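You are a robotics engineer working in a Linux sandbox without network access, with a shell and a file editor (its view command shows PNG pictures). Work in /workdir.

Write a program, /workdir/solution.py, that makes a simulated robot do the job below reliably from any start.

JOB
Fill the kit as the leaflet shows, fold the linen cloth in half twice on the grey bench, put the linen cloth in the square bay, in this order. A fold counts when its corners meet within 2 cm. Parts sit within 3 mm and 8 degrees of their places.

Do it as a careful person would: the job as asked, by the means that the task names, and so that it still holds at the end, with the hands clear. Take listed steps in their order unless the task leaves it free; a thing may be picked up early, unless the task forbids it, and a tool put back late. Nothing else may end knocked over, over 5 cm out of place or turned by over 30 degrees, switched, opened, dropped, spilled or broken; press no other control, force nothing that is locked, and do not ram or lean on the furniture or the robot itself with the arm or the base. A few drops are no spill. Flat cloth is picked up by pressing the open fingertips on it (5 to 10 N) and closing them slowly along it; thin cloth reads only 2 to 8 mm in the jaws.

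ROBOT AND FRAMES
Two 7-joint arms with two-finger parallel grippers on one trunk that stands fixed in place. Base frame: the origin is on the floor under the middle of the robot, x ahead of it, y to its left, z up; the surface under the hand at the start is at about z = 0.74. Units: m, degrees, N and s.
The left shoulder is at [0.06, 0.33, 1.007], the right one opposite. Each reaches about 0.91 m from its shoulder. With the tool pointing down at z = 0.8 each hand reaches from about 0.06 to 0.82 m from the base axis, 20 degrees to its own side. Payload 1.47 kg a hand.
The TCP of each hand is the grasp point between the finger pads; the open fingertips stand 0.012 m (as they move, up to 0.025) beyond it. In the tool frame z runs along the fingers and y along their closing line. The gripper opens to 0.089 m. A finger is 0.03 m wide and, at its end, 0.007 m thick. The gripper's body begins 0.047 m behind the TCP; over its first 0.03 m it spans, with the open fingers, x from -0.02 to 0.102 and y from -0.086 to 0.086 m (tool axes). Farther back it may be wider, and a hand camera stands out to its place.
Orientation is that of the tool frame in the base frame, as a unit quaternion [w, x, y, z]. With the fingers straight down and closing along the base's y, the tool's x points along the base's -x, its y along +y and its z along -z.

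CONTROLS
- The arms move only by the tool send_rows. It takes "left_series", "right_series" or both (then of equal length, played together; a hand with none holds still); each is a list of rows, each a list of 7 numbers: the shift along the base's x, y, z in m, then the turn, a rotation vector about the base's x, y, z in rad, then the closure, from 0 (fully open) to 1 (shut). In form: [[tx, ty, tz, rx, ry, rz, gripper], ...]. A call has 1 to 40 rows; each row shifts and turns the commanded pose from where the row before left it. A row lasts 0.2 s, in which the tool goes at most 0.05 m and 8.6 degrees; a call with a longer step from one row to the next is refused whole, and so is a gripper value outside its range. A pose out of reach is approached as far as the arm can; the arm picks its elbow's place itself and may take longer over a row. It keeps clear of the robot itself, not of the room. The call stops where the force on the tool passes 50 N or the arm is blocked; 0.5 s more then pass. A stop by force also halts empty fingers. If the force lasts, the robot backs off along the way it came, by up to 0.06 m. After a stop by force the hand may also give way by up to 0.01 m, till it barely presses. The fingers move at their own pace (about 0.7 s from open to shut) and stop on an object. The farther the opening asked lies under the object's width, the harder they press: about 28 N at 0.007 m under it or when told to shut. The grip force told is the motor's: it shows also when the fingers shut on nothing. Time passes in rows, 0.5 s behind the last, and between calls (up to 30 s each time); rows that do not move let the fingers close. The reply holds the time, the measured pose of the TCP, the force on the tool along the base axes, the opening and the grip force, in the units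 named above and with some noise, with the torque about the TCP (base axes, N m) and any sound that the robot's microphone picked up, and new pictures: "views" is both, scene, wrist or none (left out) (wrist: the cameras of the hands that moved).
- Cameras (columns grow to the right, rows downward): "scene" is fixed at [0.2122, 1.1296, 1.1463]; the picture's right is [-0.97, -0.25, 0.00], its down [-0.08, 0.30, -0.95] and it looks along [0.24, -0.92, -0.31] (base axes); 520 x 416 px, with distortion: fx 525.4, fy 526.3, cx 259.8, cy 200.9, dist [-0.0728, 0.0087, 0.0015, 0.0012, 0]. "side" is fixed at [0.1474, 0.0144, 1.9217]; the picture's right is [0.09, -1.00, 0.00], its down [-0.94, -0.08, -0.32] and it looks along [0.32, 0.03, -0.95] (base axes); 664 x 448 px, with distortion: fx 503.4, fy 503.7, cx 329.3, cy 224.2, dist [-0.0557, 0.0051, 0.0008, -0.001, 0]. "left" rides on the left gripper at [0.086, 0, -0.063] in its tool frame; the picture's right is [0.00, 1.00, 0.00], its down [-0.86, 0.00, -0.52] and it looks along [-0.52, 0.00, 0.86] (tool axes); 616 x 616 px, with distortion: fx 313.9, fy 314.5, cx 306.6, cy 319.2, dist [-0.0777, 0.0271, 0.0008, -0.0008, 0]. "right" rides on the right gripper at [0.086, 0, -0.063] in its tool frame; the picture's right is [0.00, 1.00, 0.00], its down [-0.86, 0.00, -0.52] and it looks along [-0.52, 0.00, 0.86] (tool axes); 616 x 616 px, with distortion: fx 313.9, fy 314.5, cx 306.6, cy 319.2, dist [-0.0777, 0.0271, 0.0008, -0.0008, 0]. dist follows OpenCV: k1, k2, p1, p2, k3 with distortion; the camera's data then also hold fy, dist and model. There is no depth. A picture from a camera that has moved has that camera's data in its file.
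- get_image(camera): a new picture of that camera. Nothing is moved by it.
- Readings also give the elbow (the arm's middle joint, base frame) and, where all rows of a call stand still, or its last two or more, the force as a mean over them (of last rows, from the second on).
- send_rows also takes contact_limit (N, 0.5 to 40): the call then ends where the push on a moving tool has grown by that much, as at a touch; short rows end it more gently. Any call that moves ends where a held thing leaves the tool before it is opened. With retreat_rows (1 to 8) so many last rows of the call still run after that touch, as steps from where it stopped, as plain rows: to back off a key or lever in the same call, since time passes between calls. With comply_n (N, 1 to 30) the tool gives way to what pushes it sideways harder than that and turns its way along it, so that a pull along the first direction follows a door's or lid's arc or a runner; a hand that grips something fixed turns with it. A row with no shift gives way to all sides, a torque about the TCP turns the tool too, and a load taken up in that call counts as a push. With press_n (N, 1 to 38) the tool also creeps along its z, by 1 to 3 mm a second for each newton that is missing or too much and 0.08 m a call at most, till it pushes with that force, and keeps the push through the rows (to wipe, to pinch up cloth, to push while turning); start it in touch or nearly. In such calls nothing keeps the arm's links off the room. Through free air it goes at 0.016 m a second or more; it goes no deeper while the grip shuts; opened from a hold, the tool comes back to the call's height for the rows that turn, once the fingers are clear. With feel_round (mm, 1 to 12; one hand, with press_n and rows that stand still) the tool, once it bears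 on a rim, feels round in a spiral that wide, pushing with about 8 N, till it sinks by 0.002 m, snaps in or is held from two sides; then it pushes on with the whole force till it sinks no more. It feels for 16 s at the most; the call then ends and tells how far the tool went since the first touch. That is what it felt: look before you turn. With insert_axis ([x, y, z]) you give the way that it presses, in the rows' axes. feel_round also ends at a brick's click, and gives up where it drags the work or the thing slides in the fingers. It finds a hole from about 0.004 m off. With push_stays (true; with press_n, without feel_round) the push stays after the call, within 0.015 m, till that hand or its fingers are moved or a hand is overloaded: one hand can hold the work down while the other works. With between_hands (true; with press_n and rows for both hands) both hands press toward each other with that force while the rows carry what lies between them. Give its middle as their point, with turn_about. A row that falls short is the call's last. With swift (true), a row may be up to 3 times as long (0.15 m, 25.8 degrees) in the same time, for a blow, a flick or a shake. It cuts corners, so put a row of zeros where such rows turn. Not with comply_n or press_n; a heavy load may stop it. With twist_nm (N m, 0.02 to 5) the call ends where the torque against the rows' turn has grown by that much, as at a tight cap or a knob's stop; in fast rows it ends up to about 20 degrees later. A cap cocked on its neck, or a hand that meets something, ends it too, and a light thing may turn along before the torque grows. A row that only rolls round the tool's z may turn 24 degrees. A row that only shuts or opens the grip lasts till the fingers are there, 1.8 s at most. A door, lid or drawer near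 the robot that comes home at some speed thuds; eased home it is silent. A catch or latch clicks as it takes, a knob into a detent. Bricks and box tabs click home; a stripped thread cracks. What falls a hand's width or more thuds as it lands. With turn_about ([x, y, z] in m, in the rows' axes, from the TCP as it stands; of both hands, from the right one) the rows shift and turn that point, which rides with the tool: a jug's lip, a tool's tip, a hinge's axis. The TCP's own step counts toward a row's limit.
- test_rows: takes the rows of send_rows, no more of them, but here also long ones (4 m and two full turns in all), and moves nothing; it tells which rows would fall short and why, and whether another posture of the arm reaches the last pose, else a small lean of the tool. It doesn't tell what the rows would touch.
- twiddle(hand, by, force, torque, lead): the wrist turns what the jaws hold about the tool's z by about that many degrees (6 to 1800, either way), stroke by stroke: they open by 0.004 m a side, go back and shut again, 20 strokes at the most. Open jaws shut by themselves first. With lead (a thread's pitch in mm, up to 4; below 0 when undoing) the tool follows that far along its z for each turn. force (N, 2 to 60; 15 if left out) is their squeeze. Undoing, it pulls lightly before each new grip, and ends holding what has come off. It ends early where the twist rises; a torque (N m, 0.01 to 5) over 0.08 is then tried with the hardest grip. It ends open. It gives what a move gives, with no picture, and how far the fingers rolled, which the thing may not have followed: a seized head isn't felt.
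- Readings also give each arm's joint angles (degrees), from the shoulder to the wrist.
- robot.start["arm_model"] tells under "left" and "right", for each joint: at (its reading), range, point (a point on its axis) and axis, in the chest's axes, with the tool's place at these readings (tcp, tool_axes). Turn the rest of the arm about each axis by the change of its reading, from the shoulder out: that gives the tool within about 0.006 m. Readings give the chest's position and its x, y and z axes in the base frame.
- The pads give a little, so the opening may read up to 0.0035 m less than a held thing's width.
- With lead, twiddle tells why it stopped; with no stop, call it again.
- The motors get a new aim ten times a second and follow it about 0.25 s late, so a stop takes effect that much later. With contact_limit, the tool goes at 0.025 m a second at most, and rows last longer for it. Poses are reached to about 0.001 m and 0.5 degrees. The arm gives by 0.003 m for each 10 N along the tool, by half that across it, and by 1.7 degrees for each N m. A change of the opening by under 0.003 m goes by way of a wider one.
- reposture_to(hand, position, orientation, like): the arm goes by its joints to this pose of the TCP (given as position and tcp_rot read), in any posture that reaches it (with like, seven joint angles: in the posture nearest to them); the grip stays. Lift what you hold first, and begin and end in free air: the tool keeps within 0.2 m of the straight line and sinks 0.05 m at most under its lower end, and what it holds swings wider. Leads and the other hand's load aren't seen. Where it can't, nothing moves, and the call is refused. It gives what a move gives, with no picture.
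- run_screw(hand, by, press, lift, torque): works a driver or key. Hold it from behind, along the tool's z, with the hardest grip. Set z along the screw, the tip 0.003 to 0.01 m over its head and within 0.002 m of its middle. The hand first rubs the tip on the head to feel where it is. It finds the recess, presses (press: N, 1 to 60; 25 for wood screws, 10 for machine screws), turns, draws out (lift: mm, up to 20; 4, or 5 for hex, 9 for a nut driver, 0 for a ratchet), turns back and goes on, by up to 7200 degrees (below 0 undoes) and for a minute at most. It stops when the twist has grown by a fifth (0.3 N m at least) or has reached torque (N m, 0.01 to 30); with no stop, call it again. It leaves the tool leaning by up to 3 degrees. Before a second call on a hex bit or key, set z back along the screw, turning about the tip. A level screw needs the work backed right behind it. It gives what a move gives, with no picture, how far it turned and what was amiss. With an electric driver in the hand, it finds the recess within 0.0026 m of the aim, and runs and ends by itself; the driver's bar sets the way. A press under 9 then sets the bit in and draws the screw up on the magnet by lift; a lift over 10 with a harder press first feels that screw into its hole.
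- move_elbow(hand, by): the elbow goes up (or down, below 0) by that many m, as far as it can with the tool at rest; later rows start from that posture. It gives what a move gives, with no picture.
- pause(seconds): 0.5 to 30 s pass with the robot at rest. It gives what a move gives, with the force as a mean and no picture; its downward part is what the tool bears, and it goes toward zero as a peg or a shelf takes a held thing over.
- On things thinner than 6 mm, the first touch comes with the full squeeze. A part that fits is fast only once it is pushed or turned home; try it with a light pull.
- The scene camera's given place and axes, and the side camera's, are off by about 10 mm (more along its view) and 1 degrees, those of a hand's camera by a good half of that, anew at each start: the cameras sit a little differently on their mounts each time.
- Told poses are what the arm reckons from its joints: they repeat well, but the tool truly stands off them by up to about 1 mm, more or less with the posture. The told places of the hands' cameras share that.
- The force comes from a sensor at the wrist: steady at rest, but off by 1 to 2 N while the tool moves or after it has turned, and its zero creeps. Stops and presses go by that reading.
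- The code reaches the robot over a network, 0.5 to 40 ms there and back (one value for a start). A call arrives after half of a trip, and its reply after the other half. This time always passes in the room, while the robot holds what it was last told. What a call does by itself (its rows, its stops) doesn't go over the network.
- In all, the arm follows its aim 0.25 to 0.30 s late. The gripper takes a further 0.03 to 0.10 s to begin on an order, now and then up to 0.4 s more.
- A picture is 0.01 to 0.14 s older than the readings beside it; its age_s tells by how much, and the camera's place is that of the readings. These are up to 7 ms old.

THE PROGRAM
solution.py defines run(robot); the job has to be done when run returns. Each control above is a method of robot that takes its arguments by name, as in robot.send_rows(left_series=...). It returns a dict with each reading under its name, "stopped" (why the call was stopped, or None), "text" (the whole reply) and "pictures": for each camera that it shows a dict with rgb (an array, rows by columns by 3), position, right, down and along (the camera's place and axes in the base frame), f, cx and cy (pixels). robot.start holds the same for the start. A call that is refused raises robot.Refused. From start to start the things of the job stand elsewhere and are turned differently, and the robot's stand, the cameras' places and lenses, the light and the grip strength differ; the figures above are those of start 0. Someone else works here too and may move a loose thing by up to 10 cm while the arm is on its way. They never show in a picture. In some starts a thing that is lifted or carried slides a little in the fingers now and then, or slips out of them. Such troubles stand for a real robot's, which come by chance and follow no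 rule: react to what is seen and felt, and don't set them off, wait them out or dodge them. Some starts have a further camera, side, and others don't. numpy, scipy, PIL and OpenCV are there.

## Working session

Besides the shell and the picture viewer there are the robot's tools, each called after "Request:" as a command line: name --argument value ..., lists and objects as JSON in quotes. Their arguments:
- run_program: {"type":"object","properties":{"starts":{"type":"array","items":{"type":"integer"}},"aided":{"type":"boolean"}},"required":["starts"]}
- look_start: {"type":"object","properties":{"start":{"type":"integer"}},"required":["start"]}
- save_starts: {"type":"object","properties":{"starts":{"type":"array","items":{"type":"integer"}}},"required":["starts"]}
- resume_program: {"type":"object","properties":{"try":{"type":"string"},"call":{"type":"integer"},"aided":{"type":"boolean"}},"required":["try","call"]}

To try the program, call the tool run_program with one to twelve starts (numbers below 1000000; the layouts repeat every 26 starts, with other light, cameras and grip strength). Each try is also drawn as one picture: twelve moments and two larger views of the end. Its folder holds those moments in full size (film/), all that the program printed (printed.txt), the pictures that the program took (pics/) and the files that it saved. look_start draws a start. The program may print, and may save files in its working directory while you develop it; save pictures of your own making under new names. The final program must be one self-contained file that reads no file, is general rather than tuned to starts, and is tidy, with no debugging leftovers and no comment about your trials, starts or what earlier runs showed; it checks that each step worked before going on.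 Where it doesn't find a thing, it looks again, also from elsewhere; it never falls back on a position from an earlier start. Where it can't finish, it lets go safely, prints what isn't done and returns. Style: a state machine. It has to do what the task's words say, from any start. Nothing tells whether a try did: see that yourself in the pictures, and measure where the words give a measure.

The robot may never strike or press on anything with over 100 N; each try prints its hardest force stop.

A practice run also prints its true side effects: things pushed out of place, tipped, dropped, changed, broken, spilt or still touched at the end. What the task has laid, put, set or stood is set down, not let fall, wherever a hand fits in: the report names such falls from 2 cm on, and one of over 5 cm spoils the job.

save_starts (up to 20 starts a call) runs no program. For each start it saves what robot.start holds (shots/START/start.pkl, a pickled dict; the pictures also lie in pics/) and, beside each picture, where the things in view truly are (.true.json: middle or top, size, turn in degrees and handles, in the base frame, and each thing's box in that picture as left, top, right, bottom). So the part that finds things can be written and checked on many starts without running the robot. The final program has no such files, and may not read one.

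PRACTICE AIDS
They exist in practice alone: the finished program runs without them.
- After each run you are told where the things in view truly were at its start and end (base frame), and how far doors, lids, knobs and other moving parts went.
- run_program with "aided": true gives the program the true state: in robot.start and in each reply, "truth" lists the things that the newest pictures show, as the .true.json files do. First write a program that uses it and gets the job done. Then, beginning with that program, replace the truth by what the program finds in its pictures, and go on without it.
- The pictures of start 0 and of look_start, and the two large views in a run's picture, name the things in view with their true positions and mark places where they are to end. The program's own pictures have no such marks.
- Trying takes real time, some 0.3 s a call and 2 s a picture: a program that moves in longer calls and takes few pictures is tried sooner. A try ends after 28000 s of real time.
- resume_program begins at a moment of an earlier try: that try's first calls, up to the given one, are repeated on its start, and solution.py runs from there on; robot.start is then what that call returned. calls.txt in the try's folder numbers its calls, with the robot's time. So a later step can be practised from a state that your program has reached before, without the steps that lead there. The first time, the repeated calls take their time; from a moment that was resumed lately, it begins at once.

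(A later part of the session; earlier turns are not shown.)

```bash
cd /workdir && sed -n 298,380p src/i_folder.py; cat src/h_cloth.py
```

```text
            moved = True
        self.doubted = moved and not self.doubted
        if self.doubted:
            raise Trouble("the cloth has moved")

    def check_held(self, *hands):
        if not all(holds_cloth(hand) for hand in hands):
            raise Trouble("the cloth is not in the fingers")

    def pinch(self, plan):
        """Press the open fingertips on the cloth and close them slowly along it."""
        if plan.course is None:
            raise Trouble("the hands cannot get at the cloth")
        last = plan.pinches[-1]
        self.approach(plan.pinches, plan.takes)
        if self.cloth:
            self.check_unmoved(last.hand, last.point)
        downs = {take.hand: take.way(0, 0.005, step=0.015) for take in plan.takes}
        for down in downs.values():
            down.position += (TIP_BEYOND_TCP - tip_beyond(last.opening)) * down.frame[:, 2]
        self.rig.together({hand: [down] for hand, down in downs.items()})
        closing = [Way(rows=6), Way(closure=closure_for(HOLD_OPENING), rows=int(last.opening / 0.0035)), Way(rows=3)]
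        self.rig.together({hand: closing for hand in downs}, press_n=PINCH_FORCE, insert_axis=DOWNWARD)

    def lift(self, plan, first=0, **options):
        """Lift what is pinched to a waypoint of the course; two hands swing round each other on the way."""
        hands = [carry.hand for carry in plan.carries]
        self.check_held(*hands)
        self.rig.together({hand: [Way(hand.position + HOVER * UP, step=0.015)] for hand in hands})
        ends = [carry.way(first, step=0.02) for carry in plan.carries]
        halves = [hand.halfway(end) for hand, end in zip(hands, ends)]
        middle = np.mean([half.position for half in halves], 0)
        radius = (norm(hands[0].position - hands[-1].position) + norm(ends[0].position - ends[-1].position)) / 4
        arcs = {hand: [hand.within_reach(replace(half, position=middle + radius * unit(half.position - middle)), 0.003), end, Way(rows=5)]
                for hand, half, end in zip(hands, halves, ends)}
        if self.rig.together(arcs, **options):
            raise Trouble("the cloth is taut between the hands")
        self.check_held(*hands)

    def draw(self, plan, first=0, last=-1):
        """Draw the hanging cloth out along a part of the course."""
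        self.back, self.last_seen, self.last_nip = plan.course.back, plan.course.middle, plan.course.path[-1]
        steps = range(len(plan.course.path))[first + 1:last]
        self.rig.together({carry.hand: [*(carry.way(index, step=0.015) for index in steps), Way(rows=2)] for carry in plan.carries})

    def release(self, plan):
        """Open the fingers and stroke the pinched ridges down."""
        hands = [carry.hand for carry in plan.carries]
        self.rig.together({hand: [Way(closure=closure_for(plan.course.opening), rows=3), Way(rows=2)] for hand in hands})
        self.rig.together({carry.hand: [carry.way(-1, step=0.005), Way(rows=2)] for carry in plan.carries}, contact_limit=12.0)
        self.rig.together({hand: [Way(hand.position + HOVER * UP, step=0.02)] for hand in hands})
        self.withdraw_left()

    def reach_for(self, way, point):
        """Bring the right hand down to just over a waypoint, unless the cloth near a point has moved."""
        hand = self.rig.right
        self.rise(hand, way.closure)
        hand.travel(hand.within_reach(Way(way.position + 0.12 * UP, way.frame), 0.008))
        self.check_unmoved(hand, point)
        hand.move(Way(way.position + 0.02 * UP, step=0.02))

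    def bite(self, wall, outward):
        """Work the right hand's lower pad under what overhangs the bay's wall, tilted as far as there is room, and shut the fingers."""
        hand = self.rig.right
        for tilt in (45.0, 40.0, 35.0, 30.0):
            ways = [pad_way(wall + past * outward + height * UP, slanted(hand, wall, outward, tilt), -outward, opening, step=0.005, rows=5)
                    for past, height, opening in BITE_PATH]
            if all(self.planner.allows(hand, way) for way in ways):
                break
        else:
            raise Trouble("the hand cannot get at the cloth's end")
        self.reach_for(ways[0], wall + 0.1 * outward)
        hand.move(*(move for way in ways for move in (way, Way(rows=2))))
        self.check_held(hand)

    def slip_off(self, opening):
        """Raise the upper of the right hand's slanting fingers, and draw the lower one from under the cloth."""
        hand = self.rig.right
        opened = hand.position + (opening / 2 - 0.003) * np.sign(hand.frame[2, 1]) * hand.frame[:, 1]
        clear = opened - 0.035 * hand.frame[:, 2]
        hand.move(Way(opened, closure=closure_for(opening), rows=6), Way(rows=2), Way(clear, step=0.006), Way(clear + 0.05 * UP, step=0.01))

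    def slide(self, strokes):
# --------------------------------------------------------------------------
# Seeing the cloth
# --------------------------------------------------------------------------

CLOTH_SIDE = 0.27
CELL = 0.001
MAP_ORIGIN = np.array([BENCH_FRONT + 0.002, BENCH_END + 0.01])
MAP_GRID = level_grid(np.arange(MAP_ORIGIN[0], 0.42, CELL), np.arange(MAP_ORIGIN[1], BAY_Y[1] + 0.006, CELL), 0.0)
TAN_HUE = (0.19, -0.335)
BLUE_HUE = (-0.34, 0.30)


@dataclass
class Corner:
    """A corner of the cloth's outline, with the directions of its two edges."""
    tip: np.ndarray
    edges: np.ndarray  # the bluer one first
    blue: np.ndarray  # for each edge, how much of it is lined by a stripe
    score: float

    @property
    def inward(self):
        return unit(self.edges.sum(0))

    @property
    def striped(self):
        """How surely a stripe lines just one edge, as it does at two of the cloth's own corners."""
        return float(ramp(self.blue[0], 0.35, 0.7) * ramp(self.blue[1], 0.6, 0.4))


def edge_merit(one, other):
    """How likely two corners of the outline are the ends of one edge; a corner without a stripe is often just a fold."""
    striped = [corner.striped * corner.score ** 0.6 for corner in (one, other)]
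    plain = [0.55 * (1.0 - corner.striped) * corner.score ** 3 for corner in (one, other)]
    return np.dot(vec(striped[0], plain[0]), vec(striped[1] + 0.5 * plain[1], plain[1] + 0.5 * striped[1]))


@dataclass
class Box:
    """The smallest rectangle around the cloth's outline."""
    middle: np.ndarray
    back: np.ndarray  # toward the edge that trailed when the cloth was laid
    depth: float
    width: float

    @property
    def across(self):
        return np.cross(self.back, UP)

    def at(self, back, across):
        """The point at these shares of the way from the middle to the sides."""
        return self.middle + back * self.depth / 2 * self.back + across * self.width / 2 * self.across


def disc(radius):
    return cv2.getStructuringElement(cv2.MORPH_ELLIPSE, (2 * radius + 1,) * 2)


def bench_hue(hues):
    """The least tan of the frequent hues."""
    if len(hues) < 100:
        raise Trouble("the bench does not show")
    tries = hues[::len(hues) // 50]
    counts = np.sum(norm(hues - tries[:, None]) < 0.08, 1)
    frequent = tries[counts > 0.3 * counts.max()]
    best = frequent[np.argmin(frequent @ TAN_HUE)]
    return np.median(hues[norm(hues - best) < 0.15], 0)


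class ClothMap:
    """The bay and the bench right of it from above: where it shows, where there is cloth, and where its stripes."""

    def __init__(self, kit, shown, cloth, blue):
        self.kit, self.shown, self.cloth, self.blue = kit, shown, cloth, blue
        mask = cv2.morphologyEx(np.uint8(cloth > 0.5), cv2.MORPH_OPEN, disc(1))
        contours = cv2.findContours(mask, cv2.RETR_EXTERNAL, cv2.CHAIN_APPROX_NONE)[0]
        contour = max(contours, key=cv2.contourArea, default=np.zeros((1, 1, 2), np.int32))
        self.mask = cv2.drawContours(np.zeros_like(mask), [contour], 0, 1, -1)
        self.area = self.mask.sum() * CELL ** 2
        if self.area < 0.004:
            raise Trouble("the cloth does not show")
        self.outline = self.to_base(contour[:, 0])
        self.middle = self.to_base(np.argwhere(self.mask).mean(0)[::-1])

    @classmethod
    def of_bench(cls, view, kit):
        ground = kit.to_base(MAP_GRID)
        beside_kit = kit.surface(ground, 0.003) <= BOARD_Z
        ground[..., 2] = kit.surface(ground) + 0.001
        shown = beside_kit & (view.sample(view.clear, ground) > 0.99)
        hue = view.sample(view.tones, ground)[..., 1:]
        hue = hue - bench_hue(hue[shown & (ground[..., 2] < BOARD_Z)][::20])
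        redder_than_tan = hue @ unit((-TAN_HUE[1], TAN_HUE[0]))
        tan = ramp(hue @ unit(TAN_HUE) / norm(TAN_HUE), 0.25, 0.75)
        tan *= ramp(redder_than_tan, np.where(kit.surface(ground, 0.012) > BENCH_Z, 0.16, 0.5), 0.08)
        blue = ramp(hue @ unit(BLUE_HUE) / norm(BLUE_HUE), 0.2, 0.6)
        return cls(kit, shown, cv2.morphologyEx(np.maximum(tan, blue), cv2.MORPH_CLOSE, disc(2)) * shown, blue * shown)

    @classmethod
    def of_bay(cls, view, empty, kit):
        """Cloth makes the bay darker and less red than it is when empty; a shadow makes it darker and redder."""
        ground, (x, y, _) = kit.to_base(MAP_GRID + (FLOOR_Z + 0.005) * UP), np.moveaxis(MAP_GRID, -1, 0)
        shown = (view.sample(view.clear, ground) > 0.99) & (abs(x) < KIT_X[1]) & (y > BOARD_Y[0])
        rim = shown & (abs(x) > BAY_X[1] + 0.005) & (y > BAY_Y[0])
        if not rim.any():
            raise Trouble("the bay does not show")
        change = blur((empty.sample(empty.tones, ground) - view.sample(view.tones, ground)) @ np.float32([1.0, 3.0, 0.0]), 2.0)
        cloth = ramp(change - np.median(change[rim]), 0.17, 0.27) * shown
        return cls(kit, shown, cv2.morphologyEx(cloth, cv2.MORPH_OPEN, disc(16)), np.zeros_like(cloth))

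    @classmethod
    def agreed(cls, maps):
        """What several maps have in common."""
        looks = np.sum([each.shown for each in maps], 0)
        cloth = np.min([np.where(each.shown, each.cloth, looks > 0) for each in maps], 0)
        return cls(maps[0].kit, looks > 0, cloth, np.sum([each.blue for each in maps], 0) / np.maximum(looks, 1))

    def to_base(self, pixels):
        places = MAP_ORIGIN + CELL * np.asarray(pixels, float)[..., ::-1]
        return self.kit.to_base(np.concatenate([places, np.full_like(places[..., :1], BENCH_Z)], -1))

    def at(self, image, points):
        return sample(np.float32(image), ((self.kit.from_base(points)[..., :2] - MAP_ORIGIN) / CELL)[..., ::-1])

    def box(self, toward):
        (x, y), size, angle = cv2.minAreaRect(np.float32(self.outline[:, :2]))
        quarters = round(wrap(bearing(toward) - angle) / 90.0)
        return Box(vec(x, y, BENCH_Z), heading(angle + 90.0 * quarters), size[quarters % 2], size[1 - quarters % 2])

    def right_of(self, y):
        """The part that lies right of a line along the kit's x."""
        return ClothMap(self.kit, self.shown, self.mask * (MAP_GRID[..., 1] < y), self.blue)

    def gap(self, point):
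        return norm((self.outline - point)[:, :2]).min()

    def lies_flat(self, box, depth, width, slack, share):
        """Whether the cloth fills this share of its box, and that is of this size, or larger by slack at the most."""
        spare = vec(box.depth - depth, box.width - width)
        return self.area > share * box.depth * box.width and spare.min() > -0.015 and spare.max() < slack

    def tips(self, box):
        """The outline's outermost places toward the box's corners, in order round the cloth from its trailing edge on."""
        reach = np.array([(1, -1), (1, 1), (-1, 1), (-1, -1)]) @ np.array([box.back, box.across]) @ self.outline.T
        weights = np.exp((reach - reach.max(1, keepdims=True)) / 0.002)
        return weights @ self.outline / weights.sum(1, keepdims=True)

    def quadrangle(self, box):
        """Where the lines through the four sides meet, in order round the cloth."""
        lines = []
        for quarter in range(4):
            outward, along = (turn(UP, 90.0 * quarter) @ side for side in (box.back, box.across))
            depth, width = (box.width, box.depth) if quarter % 2 else (box.depth, box.width)
            u, v = ((self.outline - box.middle) @ np.array([along, outward]).T).T
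            side = (abs(u) < 0.36 * width) & (v > depth / 2 - 0.04)
            offset, slope = least_squares(lambda line: 1000.0 * (line[0] + line[1] * u[side] - v[side]),
                                          (depth / 2, 0.0), loss="soft_l1").x
            lines.append(vec((outward - slope * along)[:2], offset))
        pairs = np.stack([lines, np.roll(lines, 1, 0)], 1)
        return box.middle + np.linalg.solve(pairs[..., :2], pairs[..., 2:])[..., 0] @ np.eye(3)[:2]

    def has_moved(self, later, around):
        """Whether a later map shows the outline elsewhere near a place."""
        near = self.outline[(norm(self.outline - around) < 0.1) & (later.at(later.shown, self.outline) > 0.99)]
        return len(near) > 50 and np.percentile([later.gap(point) for point in near[::5]], 35) > 0.007

    def hems(self):
        """Straight sides of the outline that run along or across the stripes, each as its two corners."""
        hull = cv2.approxPolyDP(cv2.convexHull(np.float32(self.outline[:, :2])), 0.007, True)[:, 0]
        sides = bearing(hull - np.roll(hull, 1, 0))
        hull = hull[abs(wrap(np.roll(sides, -1) - sides)) > 18.0]
        hull = np.column_stack([hull, np.full(len(hull), BENCH_Z)])
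        for before, start, end, after in zip(*(np.roll(hull, -shift, 0) for shift in range(4))):
            length, along = norm(end - start), unit(end - start)
            inward = np.cross(UP, along) * np.sign(np.cross(UP, along) @ (self.middle - start))
            if not 0.215 < length < CLOTH_SIDE + 0.025:
                continue
            line = np.linspace(start + 0.02 * along, end - 0.02 * along, 100)
            slopes = np.gradient(self.at(self.blue, line[:, None] + np.arange(0.0, 0.09, 0.002)[:, None] * inward))
            grain = np.cos(np.angle(np.sum((slopes[1] + 1j * slopes[0]) ** 2)))
            score = ramp(abs(grain), 0.7, 0.9) * (0.85 + 0.15 * grain) * ramp(length, 0.2, 0.255)
            score *= ramp(max(self.gap(point) for point in line[::8]), 0.025, 0.012)
            yield [Corner(tip, np.array([way, inward]), np.zeros(2),
                          np.sqrt(score) * np.interp(angle_between(way, neighbour - tip), (45, 70, 115, 150), (0.3, 1, 1, 0.4)))
                   for tip, way, neighbour in ((start, along, before), (end, -along, after))]

    @cached_property
    def corners(self):
        """The corners of the outline that are about right-angled, the most clear-cut first."""
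        path = ndimage.gaussian_filter1d(self.outline, 1.0, 0, mode="wrap")
        lengths = np.cumsum(norm(path - np.roll(path, 1, 0)))
        reach, found = np.arange(0.004, 0.0221, 0.001), []
        for here in np.arange(0.0, lengths[-1], 0.0015):
            arms = np.stack([np.interp(here + np.outer((-1, 1), reach), lengths, axis, period=lengths[-1])
                             for axis in path.T], -1)
            middles, edges = arms.mean(1), unit(np.einsum("ijk,j->ik", arms, reach - reach.mean()))
            angle = angle_between(*edges)
            if not 45.0 < angle < 120.0:
                continue
            along = np.linalg.solve(np.column_stack([edges[0, :2], -edges[1, :2]]), (middles[1] - middles[0])[:2])
            tip = middles[0] + along[0] * edges[0]
            inward = unit(edges.sum(0))
            if self.at(self.mask, tip + 0.012 * inward) < 0.5 or self.at(self.shown, tip + 0.01 * circle(8)).min() < 0.5:
                continue
            crooked = np.sqrt(np.mean(norm(np.cross(arms - middles[:, None], edges[:, None])) ** 2))
            flaws = vec((angle - 85.0) / 30.0, crooked / 0.001, norm(self.outline - tip).min() / 0.004)
            sideways = unit(inward - (edges @ inward)[:, None] * edges)
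            blue = self.at(self.blue, tip + edges[:, None] * (reach + 0.004)[:, None] + 0.0035 * sideways[:, None]).mean(1)
            order = np.argsort(-blue)
            found.append(Corner(tip, edges[order], blue[order], float(np.exp(-0.5 * flaws @ flaws))))
        corners = []
        for corner in sorted(found, key=lambda corner: -corner.score):
            if all(norm(corner.tip - other.tip) > 0.015 for other in corners):
                corners.append(corner)
        return corners


class Cloth:
    """The cloth as several views show it."""

    def __init__(self, views, kit):
        self.views, self.maps = views, [ClothMap.of_bench(view, kit) for view in views]
        self.map = ClothMap.agreed(self.maps)

    @cached_property
    def corners(self):
        """Corners that the views agree on, each at its height over the bench, the most clear-cut first."""
        heights, found = np.arange(0.0, 0.04, 0.001), []
        sightings = [(corner, view, corner.tip + np.outer(heights / (view.place[2] - BENCH_Z), view.place - corner.tip))
                     for view, each in zip(self.views, self.maps) for corner in each.corners]
        for corner, _, ray in sightings:
            support = np.array([other.score * np.exp(-0.5 * (norm(other_ray - ray) / 0.004) ** 2)
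                                * (other.inward @ corner.inward > 0.7) for other, _, other_ray in sightings])
            level = np.argmax(support.sum(0) - heights)
            weights = support[:, level] / support[:, level].sum()
            tip, blue = (weights @ np.array(values) for values in zip(*((s[2][level], s[0].blue) for s in sightings)))
            score = support[:, level].sum() / len(self.views) * np.exp(-heights[level] / 0.04)
            found.append((score + 0.1 * corner.score, Corner(tip, corner.edges, blue, score)))
        corners = []
        for _, corner in sorted(found, key=lambda entry: -entry[0]):
            if all(norm((corner.tip - other.tip)[:2]) > 0.02 for other in corners):
                corners.append(corner)
        return corners
```

```bash
cd /workdir && cat dev/devlib.py dev/m0.py dev/m3.py; cat rs; cat st; cat mk.sh
```

```text
# ---- development helpers ----
import pickle, time
np.set_printoptions(precision=4, suppress=True, linewidth=200)
TRUTH = {}
_note = Rig.note
def _note2(self, reply):
    for t in reply.get('truth') or []: TRUTH[t['name']] = t
    o = [l for l in reply['text'].split('\n') if not l.startswith(('left_', 'right_', 'chest', 't:', 'taken')) and 'joints allow' not in l and 'as much as was asked' not in l and 'stops so far' not in l and 'it sank and' not in l]
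    if o: print('  !', reply.get('t'), o)
    return _note(self, reply)
Rig.note = _note2
LOG = []
_vinit = View.__init__
def _vinit2(self, picture, hand):
    _vinit(self, picture, hand)
    st = hand.rig.state
    if getattr(hand.rig, 'logging', True):
        pic = {k: v for k, v in picture.items() if k != 'rgb'}
        pic['png'] = cv2.imencode('.png', self.rgb)[1]
        LOG.append(dict(pic=pic, side=hand.side, tag=TAG[0], err=hand.mount_error.copy(), truth={t['name']: t for t in st.get('truth') or []},
                        state={k: v for k, v in st.items() if k not in ('pictures', 'truth', 'text')}))
View.__init__ = _vinit2
TAG = ['']
def dump():
    pickle.dump(LOG, open('log.pkl', 'wb'))
def devrig(robot):
    rig = Rig(robot); rig.note(robot.start); return rig
def tr(name): return np.array(TRUTH[name]['centre'])
def own(tag=None, rig=None):
    c = TRUTH['linen cloth']
    if tag: print(tag, c['own_corners'], c['lies_open'], c['top_z'])
    return np.array(c['own_corners'])
def joints(h): print('  J', h.side, h.rig.state['t'], h.reading('joint angles'), 'elbow', h.reading('elbow'), 'err', np.round(h.measured()[0] - h.position, 4))
import builtins
_lines=[]
def print(*a,**k):
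    import io; b=io.StringIO(); builtins.print(*a,file=b,**k); _lines.append(b.getvalue())
    open('dev.txt','w').write(''.join(_lines))
# cloth statistics
def mm(x): return np.round(np.asarray(x)*1000).astype(int).tolist()
def ms(x): return ','.join(map(str,mm(x)))
def spread(C): return norm(C[:,None]-C).max()
def pplan(p,kit):
    d=lambda s:','.join(map(str,s.attitude.tolist())); c=p.course
    return 'none' if c is None else f"c{p.cost:.1f} b{bearing(c.back):.0f} "+' '.join(d(a)+'>'+d(b) for a,b in zip(p.takes,p.carries))
def wrapm(cls,name,before=None,after=None):
    f=getattr(cls,name)
    def g(self,*a,**k):
        if before: before(self,*a,**k)
        r=f(self,*a,**k)
        if after: after(self,r,*a,**k)
        return r
    setattr(cls,name,g)
def has(): return 'linen cloth' in TRUTH
def peek(h): return View(h.rig.note(h.rig.robot.get_image(camera=h.side))['pictures'][h.side],h)
def stack(back,z=0.741):
    C=own(); D=C-C.mean(0); return f'S{spread(C)*1000:.0f} b {ms(D@back)} s {ms(D@np.cross(back,UP))} z {ms(C[:,2]-z)}'
def _looked(F,r):
    m=F.cloth.map; b=F.box; s=f'  a{m.area/CLOTH_SIDE**2:.2f} {b.depth*1000:.0f}x{b.width*1000:.0f} f{m.area/b.depth/b.width:.2f}'
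    if not has(): print(s); return
    C=own()
    if F.is_open():
        T=m.tips(b); I=[norm(C-t).argmin() for t in T]; sk=lambda P:(P[2:].mean(0)-P[:2].mean(0))@unit((P[1]-P[0])*(1,1,0))*1000
        print(s,''.join(map(str,I)),'skew %.0f true %.0f'%(sk(T),sk(C[I])),'z',ms(C[:,2]-0.741))
    elif 0.38<m.area/CLOTH_SIDE**2<0.6 and b.depth<0.17:
        o=np.argsort(C@b.across); P=[sorted(o[:2]),sorted(o[2:])]
        print(s,'STRIP',' '.join(f'{i}{j} al {mm((C[i]-C[j])@b.across)} bk {mm((C[i]-C[j])@b.back)}' for i,j in P),'z',ms(C[:,2]-0.741))
    elif spread(C)<0.08: print(s,'PACKET',stack(b.back))
    else: print(s)
wrapm(Folder,'look',after=_looked)
def _draw(F,p,first=0,**k):
    if not first: print(f'   c{p.cost:.1f} b{bearing(p.course.back):.0f} jaw',' '.join(f'{q.hand.opening*1000:.1f}' for q in p.pinches))
wrapm(Folder,'lift',before=_draw)
def _drw(F,p,*a):
    if TAG[0]=='open_cloth': print('   span',mm(0.235-norm(p.carries[1].shift)),'jaw',' '.join(f'{q.hand.opening*1000:.1f}' for q in p.pinches))
wrapm(Folder,'draw',before=_drw)
def _bit(F,r,edge,inward): print(f'   bite {F.rig.right.opening*1000:.1f} at',ms(F.kit.from_base(edge)[:2]),f'dir {bearing(inward):.0f} len',mm(norm(np.subtract(*F.strip()))))
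wrapm(Folder,'bite',after=_bit)
def _ch(F,*hands):
    if not all(holds_cloth(h) for h in hands): print('   jaw',' '.join(f'{h.opening*1000:.1f}' for h in hands),f'z{hands[0].position[2]:.2f}')
wrapm(Folder,'check_held',before=_ch)
def _po(F,p,pinches):
    if has(): C=own(); print('   try',' '.join(f'c{norm(C-q.point).argmin()}:{norm(C-q.point).min()*1000:.0f}' for q in pinches),'' if p.course else 'none')
wrapm(Folder,'plan_opening',after=_po)
def _st(F,r,packet):
    b=packet.box(heading(F.kit.yaw)); P=F.kit.from_base(packet.outline)[:,:2]-BAY_MIDDLE
    s=f'  bay {r} {ms(np.ptp(P,axis=0))} {ms(P.min(0))} {ms(P.max(0))}'
    if has(): s+=f" FINAL {stack(heading(-90),FLOOR_Z)} at {ms((F.kit.from_base(own().mean(0))[:2]-BAY_MIDDLE))}"
    print(s)
wrapm(Folder,'is_stowed',after=_st)
QUIET=('next_part','put_part','find_cloth','sight_left','sight_right','check_bay')
def spy(job):
    for st in State:
        n=st.name.lower()
        if hasattr(job,n):
            def wrapf(f,n):
                def g():
                    TAG[0]=n+(' '+job.part.name if job.part else '')
                    if n not in QUIET: print(round(job.rig.state['t']),TAG[0])
                    return f()
                return g
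            setattr(job,n,wrapf(getattr(job,n),n))
def main(robot,prepare=None):
    np.set_printoptions(precision=1)
    job=Job(robot); job.rig.note(robot.start)
    if prepare: prepare(job)
    spy(job)
    try: job.run(); print('END',round(job.rig.state['t']),'elbow-wall',mm(ELB[0]-job.folder.kit.at(0,BENCH_END,0)[1]) if job.folder else '')
    except Exception:
        import traceback; print(traceback.format_exc()[-900:])
    finally: dump()
def cloth_only(job,most=14):
    def sr():
        job.rig.left.travel(parked(job.rig.left,None)); kit=job.sight(job.rig.right); sc=Scene(job.rig,kit)
        print('CAL',repr((kit.middle.round(5).tolist(),round(float(kit.yaw),3),job.rig.right.mount_error.round(5).tolist(),job.rig.right.colour_cast.round(3).tolist())))
        for p in LEAFLET: sc.placements[p]=standing(p,kit.at(*p.pocket,SEAT_Z))
        job.folder=Folder(job.rig,sc); return State.FIND_CLOTH
    job.sight_right=sr; job.check_kit=lambda: State.END
    RULES[State.FIND_CLOTH]=(most,RULES[State.FIND_CLOTH][1])
ELB=[9.0]
wrapm(Rig,'note',after=lambda s,r,*a: ELB.__setitem__(0,min(ELB[0],s.state['right_elbow'][1])))
def _ck(Fi,r):
    if 'class kit' not in TRUTH: print('  kit',r); return
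    k=Kit(tr('class kit')[:2],TRUTH['class kit']['yaw']+90.0)
    E=np.array([[*(tr(p.name)-standing(p,k.at(*p.pocket,SEAT_Z)).middle)*1000,TRUTH[p.name]['tilt']] for p in LEAFLET])
    print('  KIT',r,'xy %.1f z %.1f tilt %.0f'%(norm(E[:,:2]).max(),abs(E[:,2]).max(),E[:,3].max()))
wrapm(Filler,'check_kit',after=_ck)
QUIET+=('pick_part','search_parts','inspect_part')
def prep(job):
    RULES[State.FIND_CLOTH]=(15,RULES[State.FIND_CLOTH][1])
    def sr(f):
        def g():
            r=f(); h=job.rig.right
            if job.folder and not job.visits[State.FIND_CLOTH,None]: kit=job.folder.kit; print('CAL',repr((kit.middle.round(5).tolist(),round(float(kit.yaw),3),h.mount_error.round(5).tolist(),h.colour_cast.round(3).tolist())))
            return r
        return g
    job.check_kit=sr(job.check_kit)
    for s in (State.STOW_CLOTH,): RULES[s]=(2,RULES[s][1])
    cb0=job.check_bay
    def cb():
        if job.folds==2 and not job.folder.is_stowed(job.folder.look_into_bay()): return State.END
        return cb0()
    job.check_bay=cb
def run(robot): main(robot,prep)
#!/bin/bash
# rs run script [python line] : build for a resume
cd /workdir; grep CAL runs/$1/dev.txt | sed 's/CAL /CAL=/' > /tmp/cal.py; echo "$3" >> /tmp/cal.py; ./mk.sh dev/m0.py dev/r0.py dev/r1.py /tmp/cal.py $2 >/dev/null
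#!/bin/bash
# st runprefix : dev.txt of all starts of a run, repeats dropped
cd /workdir; for r in $(ls -d runs/$1* | sort -t t -k3 -n); do echo "== ${r#runs/}"; grep -v -e ^CAL $r/dev.txt | sed "s/, 'hardest press[^']*'//; /^  ! [0-9.]* \['hardest/d; s/ out of reach, approached as far as the arm can//" | awk '{k=$0; gsub(/[0-9.]/,"",k); if (k ~ /ecover|ECOVER|!/ && ++n[k]>2) next; print}' | cut -c1-${W:-170} | ${G:-cat}; done; date
#!/bin/bash
cd /workdir; cat src/*.py dev/devlib.py "$@" > solution.py; python3 -m py_compile solution.py && date
```

```bash
cd /workdir && W=135 ./st 113 | grep -v "^  bay True\b.*zzz" | awk '/^==/{print; next} /stow|smooth|PACKET|FINAL/{print}' ; ls dev; cat dev/r0.py dev/r1.py dev/r18.py; cat maps.py | head -40
```

```text
== 113_start54
== 113_start57
  a0.27 140x142 f0.98 PACKET S15 b 1,-5,3,0 s -1,-1,2,1 z 2,0,12,8
698 smooth_cloth
  a0.27 140x142 f0.98 PACKET S12 b 2,-4,3,-1 s -2,-1,1,2 z 1,0,9,6
722 stow_cloth
  bay True 170,134 -96,-63 74,71 FINAL S19 b 5,2,-8,2 s -3,-2,6,1 z 3,1,15,7 at -65,-55
  bay True 168,128 -95,-63 73,65 FINAL S19 b 5,2,-8,2 s -3,-2,6,1 z 3,1,15,7 at -65,-55
== 113_start58
== 113_start61
  a0.26 139x142 f0.97 PACKET S28 b 2,1,2,-6 s 3,4,-3,-3 z 6,0,27,19
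813 smooth_cloth
  a0.26 139x142 f0.97 PACKET S15 b -1,-1,2,1 s 1,1,-2,-1 z 5,0,14,5
838 stow_cloth
  bay True 162,151 -93,-74 69,77 FINAL S25 b 5,6,-14,5 s -1,0,5,-3 z 7,1,15,7 at -68,-59
  bay True 162,151 -93,-74 69,77 FINAL S25 b 5,6,-14,5 s -1,0,5,-3 z 7,1,15,7 at -68,-59
== 113_start64
  a0.26 143x140 f0.95 PACKET S13 b -1,-1,5,-2 s 0,-1,1,-1 z 0,1,1,12
741 smooth_cloth
  a0.26 141x140 f0.96 PACKET S11 b -2,-1,4,-2 s 0,-1,0,2 z 0,0,1,10
766 stow_cloth
  bay True 149,134 -78,-64 71,70 FINAL S21 b 6,1,6,-12 s 1,-1,-1,2 z 1,2,3,12 at -68,-57
  bay True 149,140 -78,-64 71,76 FINAL S21 b 6,1,6,-12 s 1,-1,-1,2 z 1,2,3,12 at -68,-57
== 113_start65
  a0.26 141x140 f0.98 PACKET S16 b -3,1,2,1 s -2,-2,2,2 z 0,5,12,15
660 smooth_cloth
  a0.29 148x168 f0.86 PACKET S34 b -2,3,5,-6 s -13,-14,8,19 z 0,2,1,7
  a0.27 141x141 f0.98 PACKET S17 b -2,-3,4,0 s 0,2,1,-3 z 7,3,18,13
1176 smooth_cloth
  a0.27 141x141 f0.98 PACKET S11 b -1,-4,4,2 s 0,1,2,-3 z 1,1,8,4
1201 stow_cloth
  bay True 163,125 -90,-50 73,75 FINAL S11 b -1,3,-3,1 s 0,-2,3,-2 z 4,4,12,5 at -68,-43
  bay True 166,136 -93,-50 73,86 FINAL S11 b -1,3,-3,1 s 0,-2,3,-2 z 4,4,12,5 at -68,-43
== 113_start66
  a0.26 140x142 f0.96 PACKET S18 b -4,-4,5,4 s 3,-1,0,-3 z 0,1,3,15
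672 smooth_cloth
  a0.26 140x143 f0.96 PACKET S15 b -4,-5,4,4 s 3,-1,0,-2 z 0,1,1,12
698 stow_cloth
  bay True 153,155 -75,-93 78,62 FINAL S33 b 10,4,8,-21 s 2,-1,-3,2 z 2,3,3,12 at -59,-76
  bay True 153,154 -75,-92 78,62 FINAL S33 b 10,4,8,-21 s 2,-1,-3,2 z 2,3,3,12 at -59,-76
== 113_start69
== 113_start72
  a0.26 137x143 f0.98 PACKET S4 b 1,-2,2,0 s -1,0,0,1 z 4,5,6,4
1066 smooth_cloth
  a0.26 139x142 f0.97 PACKET S4 b 1,-2,2,0 s -1,-1,1,1 z 2,3,3,2
1091 stow_cloth
  bay True 137,111 -76,-57 61,54 FINAL S12 b -2,-4,-2,8 s 0,0,2,-1 z 4,4,5,3 at -67,-48
  bay True 139,115 -76,-57 63,58 FINAL S12 b -2,-4,-2,8 s 0,0,2,-1 z 4,4,5,3 at -67,-48
== 113_start74
== 113_start75
  a0.27 140x144 f0.96 PACKET S12 b 6,-6,3,-3 s 0,0,0,1 z 0,0,7,4
923 smooth_cloth
  a0.27 140x144 f0.97 PACKET S12 b 6,-6,4,-3 s -1,-1,0,1 z 0,0,4,4
948 stow_cloth
  bay True 166,145 -94,-66 72,79 FINAL S21 b 8,6,-11,-2 s -2,-4,6,0 z 5,1,9,6 at -70,-54
  bay True 166,144 -94,-66 72,78 FINAL S21 b 8,6,-11,-2 s -2,-4,6,0 z 5,1,9,6 at -70,-54
== 113_start76
  a0.26 142x139 f0.96 PACKET S13 b -1,1,2,-2 s 2,1,0,-3 z 3,4,12,15
771 smooth_cloth
  a0.28 148x152 f0.91 PACKET S21 b -3,-2,2,3 s -7,-8,10,5 z 0,1,9,15
a1.py
arm.py
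cl0.py
cl1.py
devlib.py
e1.py
e10.py
e2.py
e3.py
e4.py
e5.py
e6.py
e7.py
e8.py
e9.py
f1.py
f2.py
g0.py
g1.py
g2.py
g3.py
g4.py
g5.py
g6.py
g7.py
g8.py
g9.py
h0.py
i0.py
i1.py
i2.py
j0.py
j1.py
j2.py
k1.py
k2.py
k3.py
kin.py
lib0.py
m0.py
m1.py
m2.py
m3.py
n1.py
r0.py
r1.py
r10.py
r11.py
r12.py
r13.py
r14.py
r15.py
r16.py
r17.py
r18.py
r19.py
r2.py
r3.py
r4.py
r5.py
r6.py
r7.py
r8.py
r9.py
s1.py
s2.py
t_col.py
t_fold.py
t_parts.py
t_plan.py
def resume(robot):
    np.set_printoptions(precision=1)
    job=Job(robot); rig=job.rig; rig.note(robot.start)
    kit=Kit(np.array(CAL[0]),CAL[1]); rig.right.mount_error=np.array(CAL[2]); rig.right.colour_cast=np.array(CAL[3])
    sc=Scene(rig,kit)
    for p in LEAFLET: sc.placements[p]=standing(p,kit.at(*p.pocket,SEAT_Z))
    job.folder=Folder(rig,sc); return job,job.folder,rig.right
def guarded(f):
    def g(robot):
        try: f(robot)
        except Exception:
            import traceback; print(traceback.format_exc()[-700:])
        finally: dump()
    return g
def peek(h): return View(h.rig.note(h.rig.robot.get_image(camera=h.side))['pictures'][h.side],h)
def tbox():
    C=own(); m=np.array(TRUTH['linen cloth']['centre']); u=unit((C[2]+C[3]-C[0]-C[1])*(1,1,0)); b=np.cross(UP,u); b*=np.sign(b@(C.mean(0)-m))
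    return Box(vec((C.mean(0)-0.065*b)[:2],BENCH_Z),b,0.14,0.28)
def ends(tag,box,h):
    peek(h); C=own()-box.middle; print(f'  {tag} {h.opening*1000:.1f}',mm(C@box.across),'depth',mm(C@box.back),'top',mm(TRUTH['linen cloth']['top_z']-0.74))
def hang(tag,box,h):
    h.rig.wait(0.8); peek(h); C=own()-(h.position+nip_offset(h.frame)); print(f'  {tag} {h.opening*1000:.1f} len',mm(np.sqrt(np.maximum(norm(C)**2-0.065**2,0))),'z',mm(-C[:,2]),'depth',mm(C@box.back),'side',mm(C@box.across))
DOWN=dict(insert_axis=[0.0,0.0,-1.0])
def tips(M,fr,h,o): return Way(M+h*UP-nip_offset(fr)+(TIP_BEYOND_TCP-tip_beyond(o))*fr[:,2],fr,closure_for(o),step=0.015)
Folder.__init__=(lambda f: lambda s,rig,sc: (setattr(s,'view_of_bay',lambda:None),f(s,rig,sc),delattr(s,'view_of_bay'))[0])(Folder.__init__)
def gather(R,box,strokes,snap=0.03,force=9.0,shift=0.0,log=False,op=0.088,hold=0.0):
    fr=min([tool_frame(bearing(box.back)+s) for s in (0,180)],key=lambda f:abs(R.roll(box.middle,f))); M=box.middle+shift*box.back
    R.move(Way(vec(R.position[:2],max(R.position[2],0.85))),Way(M+0.1*UP,fr,closure_for(op)),tips(M,fr,0.006,op))
    for o in strokes:
        R.move(Way(rows=8),Way(closure=closure_for(o),rows=int((op-o)/0.003)),Way(rows=2),press_n=force,**DOWN)
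        if log: ends('gathered',box,R)
        R.move(Way(R.position+0.012*UP,rows=2),Way(R.position+0.012*UP,closure=closure_for(op),rows=4),tips(M,fr,0.006,op))
    R.move(Way(rows=8),Way(closure=closure_for(snap),rows=int((op-snap)/0.003)),Way(rows=2),press_n=force,**DOWN)
    if log: ends('gathered',box,R)
    R.move(Way(closure=closure_for(hold)),Way(rows=3),press_n=force,**DOWN); ends('shut',box,R)
    R.move(Way(R.position+0.08*UP,step=0.015),Way(R.position+0.15*UP,step=0.02)); hang('hang',box,R)
def nways(R,end,back,path,ridge=None,step=0.015):
    ways=[]
    for d,h,t in path:
        fr=min([tool_frame(bearing(back)+s) for s in (90,-90)],key=lambda f:norm(to_rotvec(f@R.frame.T))) if ridge is None else tool_frame(ridge)
        f=turn(np.cross(back,UP),t)@fr; ways.append(Way(end+d*back+h*UP-nip_offset(f),f,step=step))
    return ways
def rel(tag,h,back,shot=True):
    if shot: peek(h)
    C=own(); D=C-C.mean(0); print(f'  {tag} {h.opening*1000:.1f} S{spread(C)*1000:.0f} back',mm(D@back),'side',mm(D@np.cross(back,UP)),'z',mm(C[:,2]-0.741),'top',mm(TRUTH['linen cloth']['top_z']-0.74),TRUTH['linen cloth']['lies_open'])
def laydown(F,R,L,tilt=35,low=0.012,endx=0.0):
    back=heading(F.kit.yaw-90); end=F.kit.at(endx,-0.30,BENCH_Z); run=0.21
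    w=nways(R,end,back,[(run+0.02,L+0.07,tilt),(run,L+0.02,tilt),(run*.75,L*.8,tilt),(run*.5,L*.57,tilt),(run*.25,L*.33,tilt),(0,low,tilt)])
    R.move(w[0],Way(rows=4),*w[1:]); rel('down',R,back)
    p=w[-1].position-0.07*w[-1].frame[:,2]
    R.move(Way(closure=closure_for(0.035),rows=6),Way(rows=2),Way(p,step=0.008),Way(p+0.05*UP))
    R.move(R.within_reach(viewpoint(end+0.04*back,0.22,-180,10,12))); R.move(Way(closure=0.0),Way(rows=2)); rel('free',R,back); F.back=back
    return ClothMap.of_bench(peek(R),F.kit)
def ostow(F,R,m,inset=0.03,op=0.04,high=0.06,force=8,tilt=25):
    box=m.box(F.back); C=own().mean(0); s=np.sign((C-box.middle)@box.across); O=box.at(-1,-s); back=unit(box.at(1,s)-O); N=O+inset*back
    print('  box',mm([box.depth,box.width]))
    fr=min([tool_frame(bearing(back)+a) for a in (90,-90)],key=lambda f:abs(R.roll(N,f)))
    R.move(Way(N+0.1*UP,fr,closure_for(op)),tips(N,fr,0.016,op))
    R.move(Way(rows=10),Way(closure=closure_for(HOLD_OPENING),rows=int(op/0.003)),Way(rows=3),press_n=force,**DOWN); rel('held',R,F.back)
    k=F.kit; to=k.at(*BAY_MIDDLE,FLOOR_Z); bk=unit(heading(k.yaw-90)+np.sign(back[0])*heading(k.yaw)); end=to-(0.099-inset-0.012)*bk
    R.move(Way(R.position+0.04*UP-0.02*back,step=0.01),Way(R.position+0.2*UP,step=0.02),Way(rows=3)); rel('hang',R,F.back)
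    w=nways(R,end,bk,[(0.2,0.22,0),(0.2,0.17,10),(0.15,0.13,tilt),(0.09,0.08,tilt),(0.04,0.04,tilt),(0,0.012,tilt)])
    R.move(w[0],Way(rows=4),*w[1:]); rel('down',R,F.back)
    p=w[-1].position-0.06*w[-1].frame[:,2]
    R.move(Way(closure=closure_for(0.03),rows=6),Way(rows=2),Way(p,step=0.008),Way(p+0.05*UP))
    R.move(R.within_reach(viewpoint(to,0.22,-180,10,12))); R.move(Way(closure=0.0),Way(rows=2)); rel('bay',R,F.back)
def show(tag,R,z=0.758):
    peek(R); print(f'  {tag} {R.opening*1000:.1f} F{R.force[1]:.0f},{R.force[2]:.0f}',stack(heading(-90),z),'mid',mm(own().mean(0)[1]-KIT.middle[1]),'top',mm(TRUTH['linen cloth']['top_z']-z))
def iron(F,front=0.038,o0=0.055,o1=0.08,force=6.0,fixed=0.0):
    R=F.rig.right; back=heading(F.kit.yaw-90); end=F.kit.at(*BAY_END); fr=slanted(R,end,back,0.0); p=end-front*back+0.006*UP
    w=pad_way(p,fr,-back,o0,step=0.008); print('allows',F.planner.allows(R,w))
    R.travel(Way(w.position+0.1*UP,fr)); R.move(Way(w.position+0.03*UP,closure=w.closure,rows=3),w)
    R.move(Way(rows=8),press_n=force,**DOWN); show('pressed',R)
    for o in np.linspace(o0,o1,3)[1:]:
        d=(o-R.opening)/2*(1-fixed)*back
        R.move(Way(R.position+d,closure=closure_for(o),rows=4),Way(rows=1),press_n=force,**DOWN); show('',R)
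    R.move(Way(R.position+0.08*UP,step=0.01)); show('free',R)
@guarded
def run(robot):
    global KIT
    job,F,R=resume(robot); KIT=F.kit; show('start',R)
    for a in ARG: iron(F,**a)
    F.view_of_bay()
from off import *
# maps.py cols size run:look,look ...
def looks(V):
    idx=[i for i,v in enumerate(V) if v.tag.startswith('find_cloth')]
    return [V[idx[k]:idx[k]+3] for k in range(0,len(idx)-2,3)]
if __name__=='__main__':
    ims=[]
    for a in sys.argv[3:]:
        r,ks=a.split(':'); V,kit=loadrun(r.replace('_','_start')); L=looks(V)
        for k in (map(int,ks.split(',')) if ks else range(len(L))):
            try: cl=Cloth(L[k],kit); ims.append(drawmap(cl,L[k][1],0.2,0.4/int(sys.argv[2]),f'{r}:{k}',0.3))
            except Exception as e: print(a,k,e)
    save('a',ims,int(sys.argv[1]))
```

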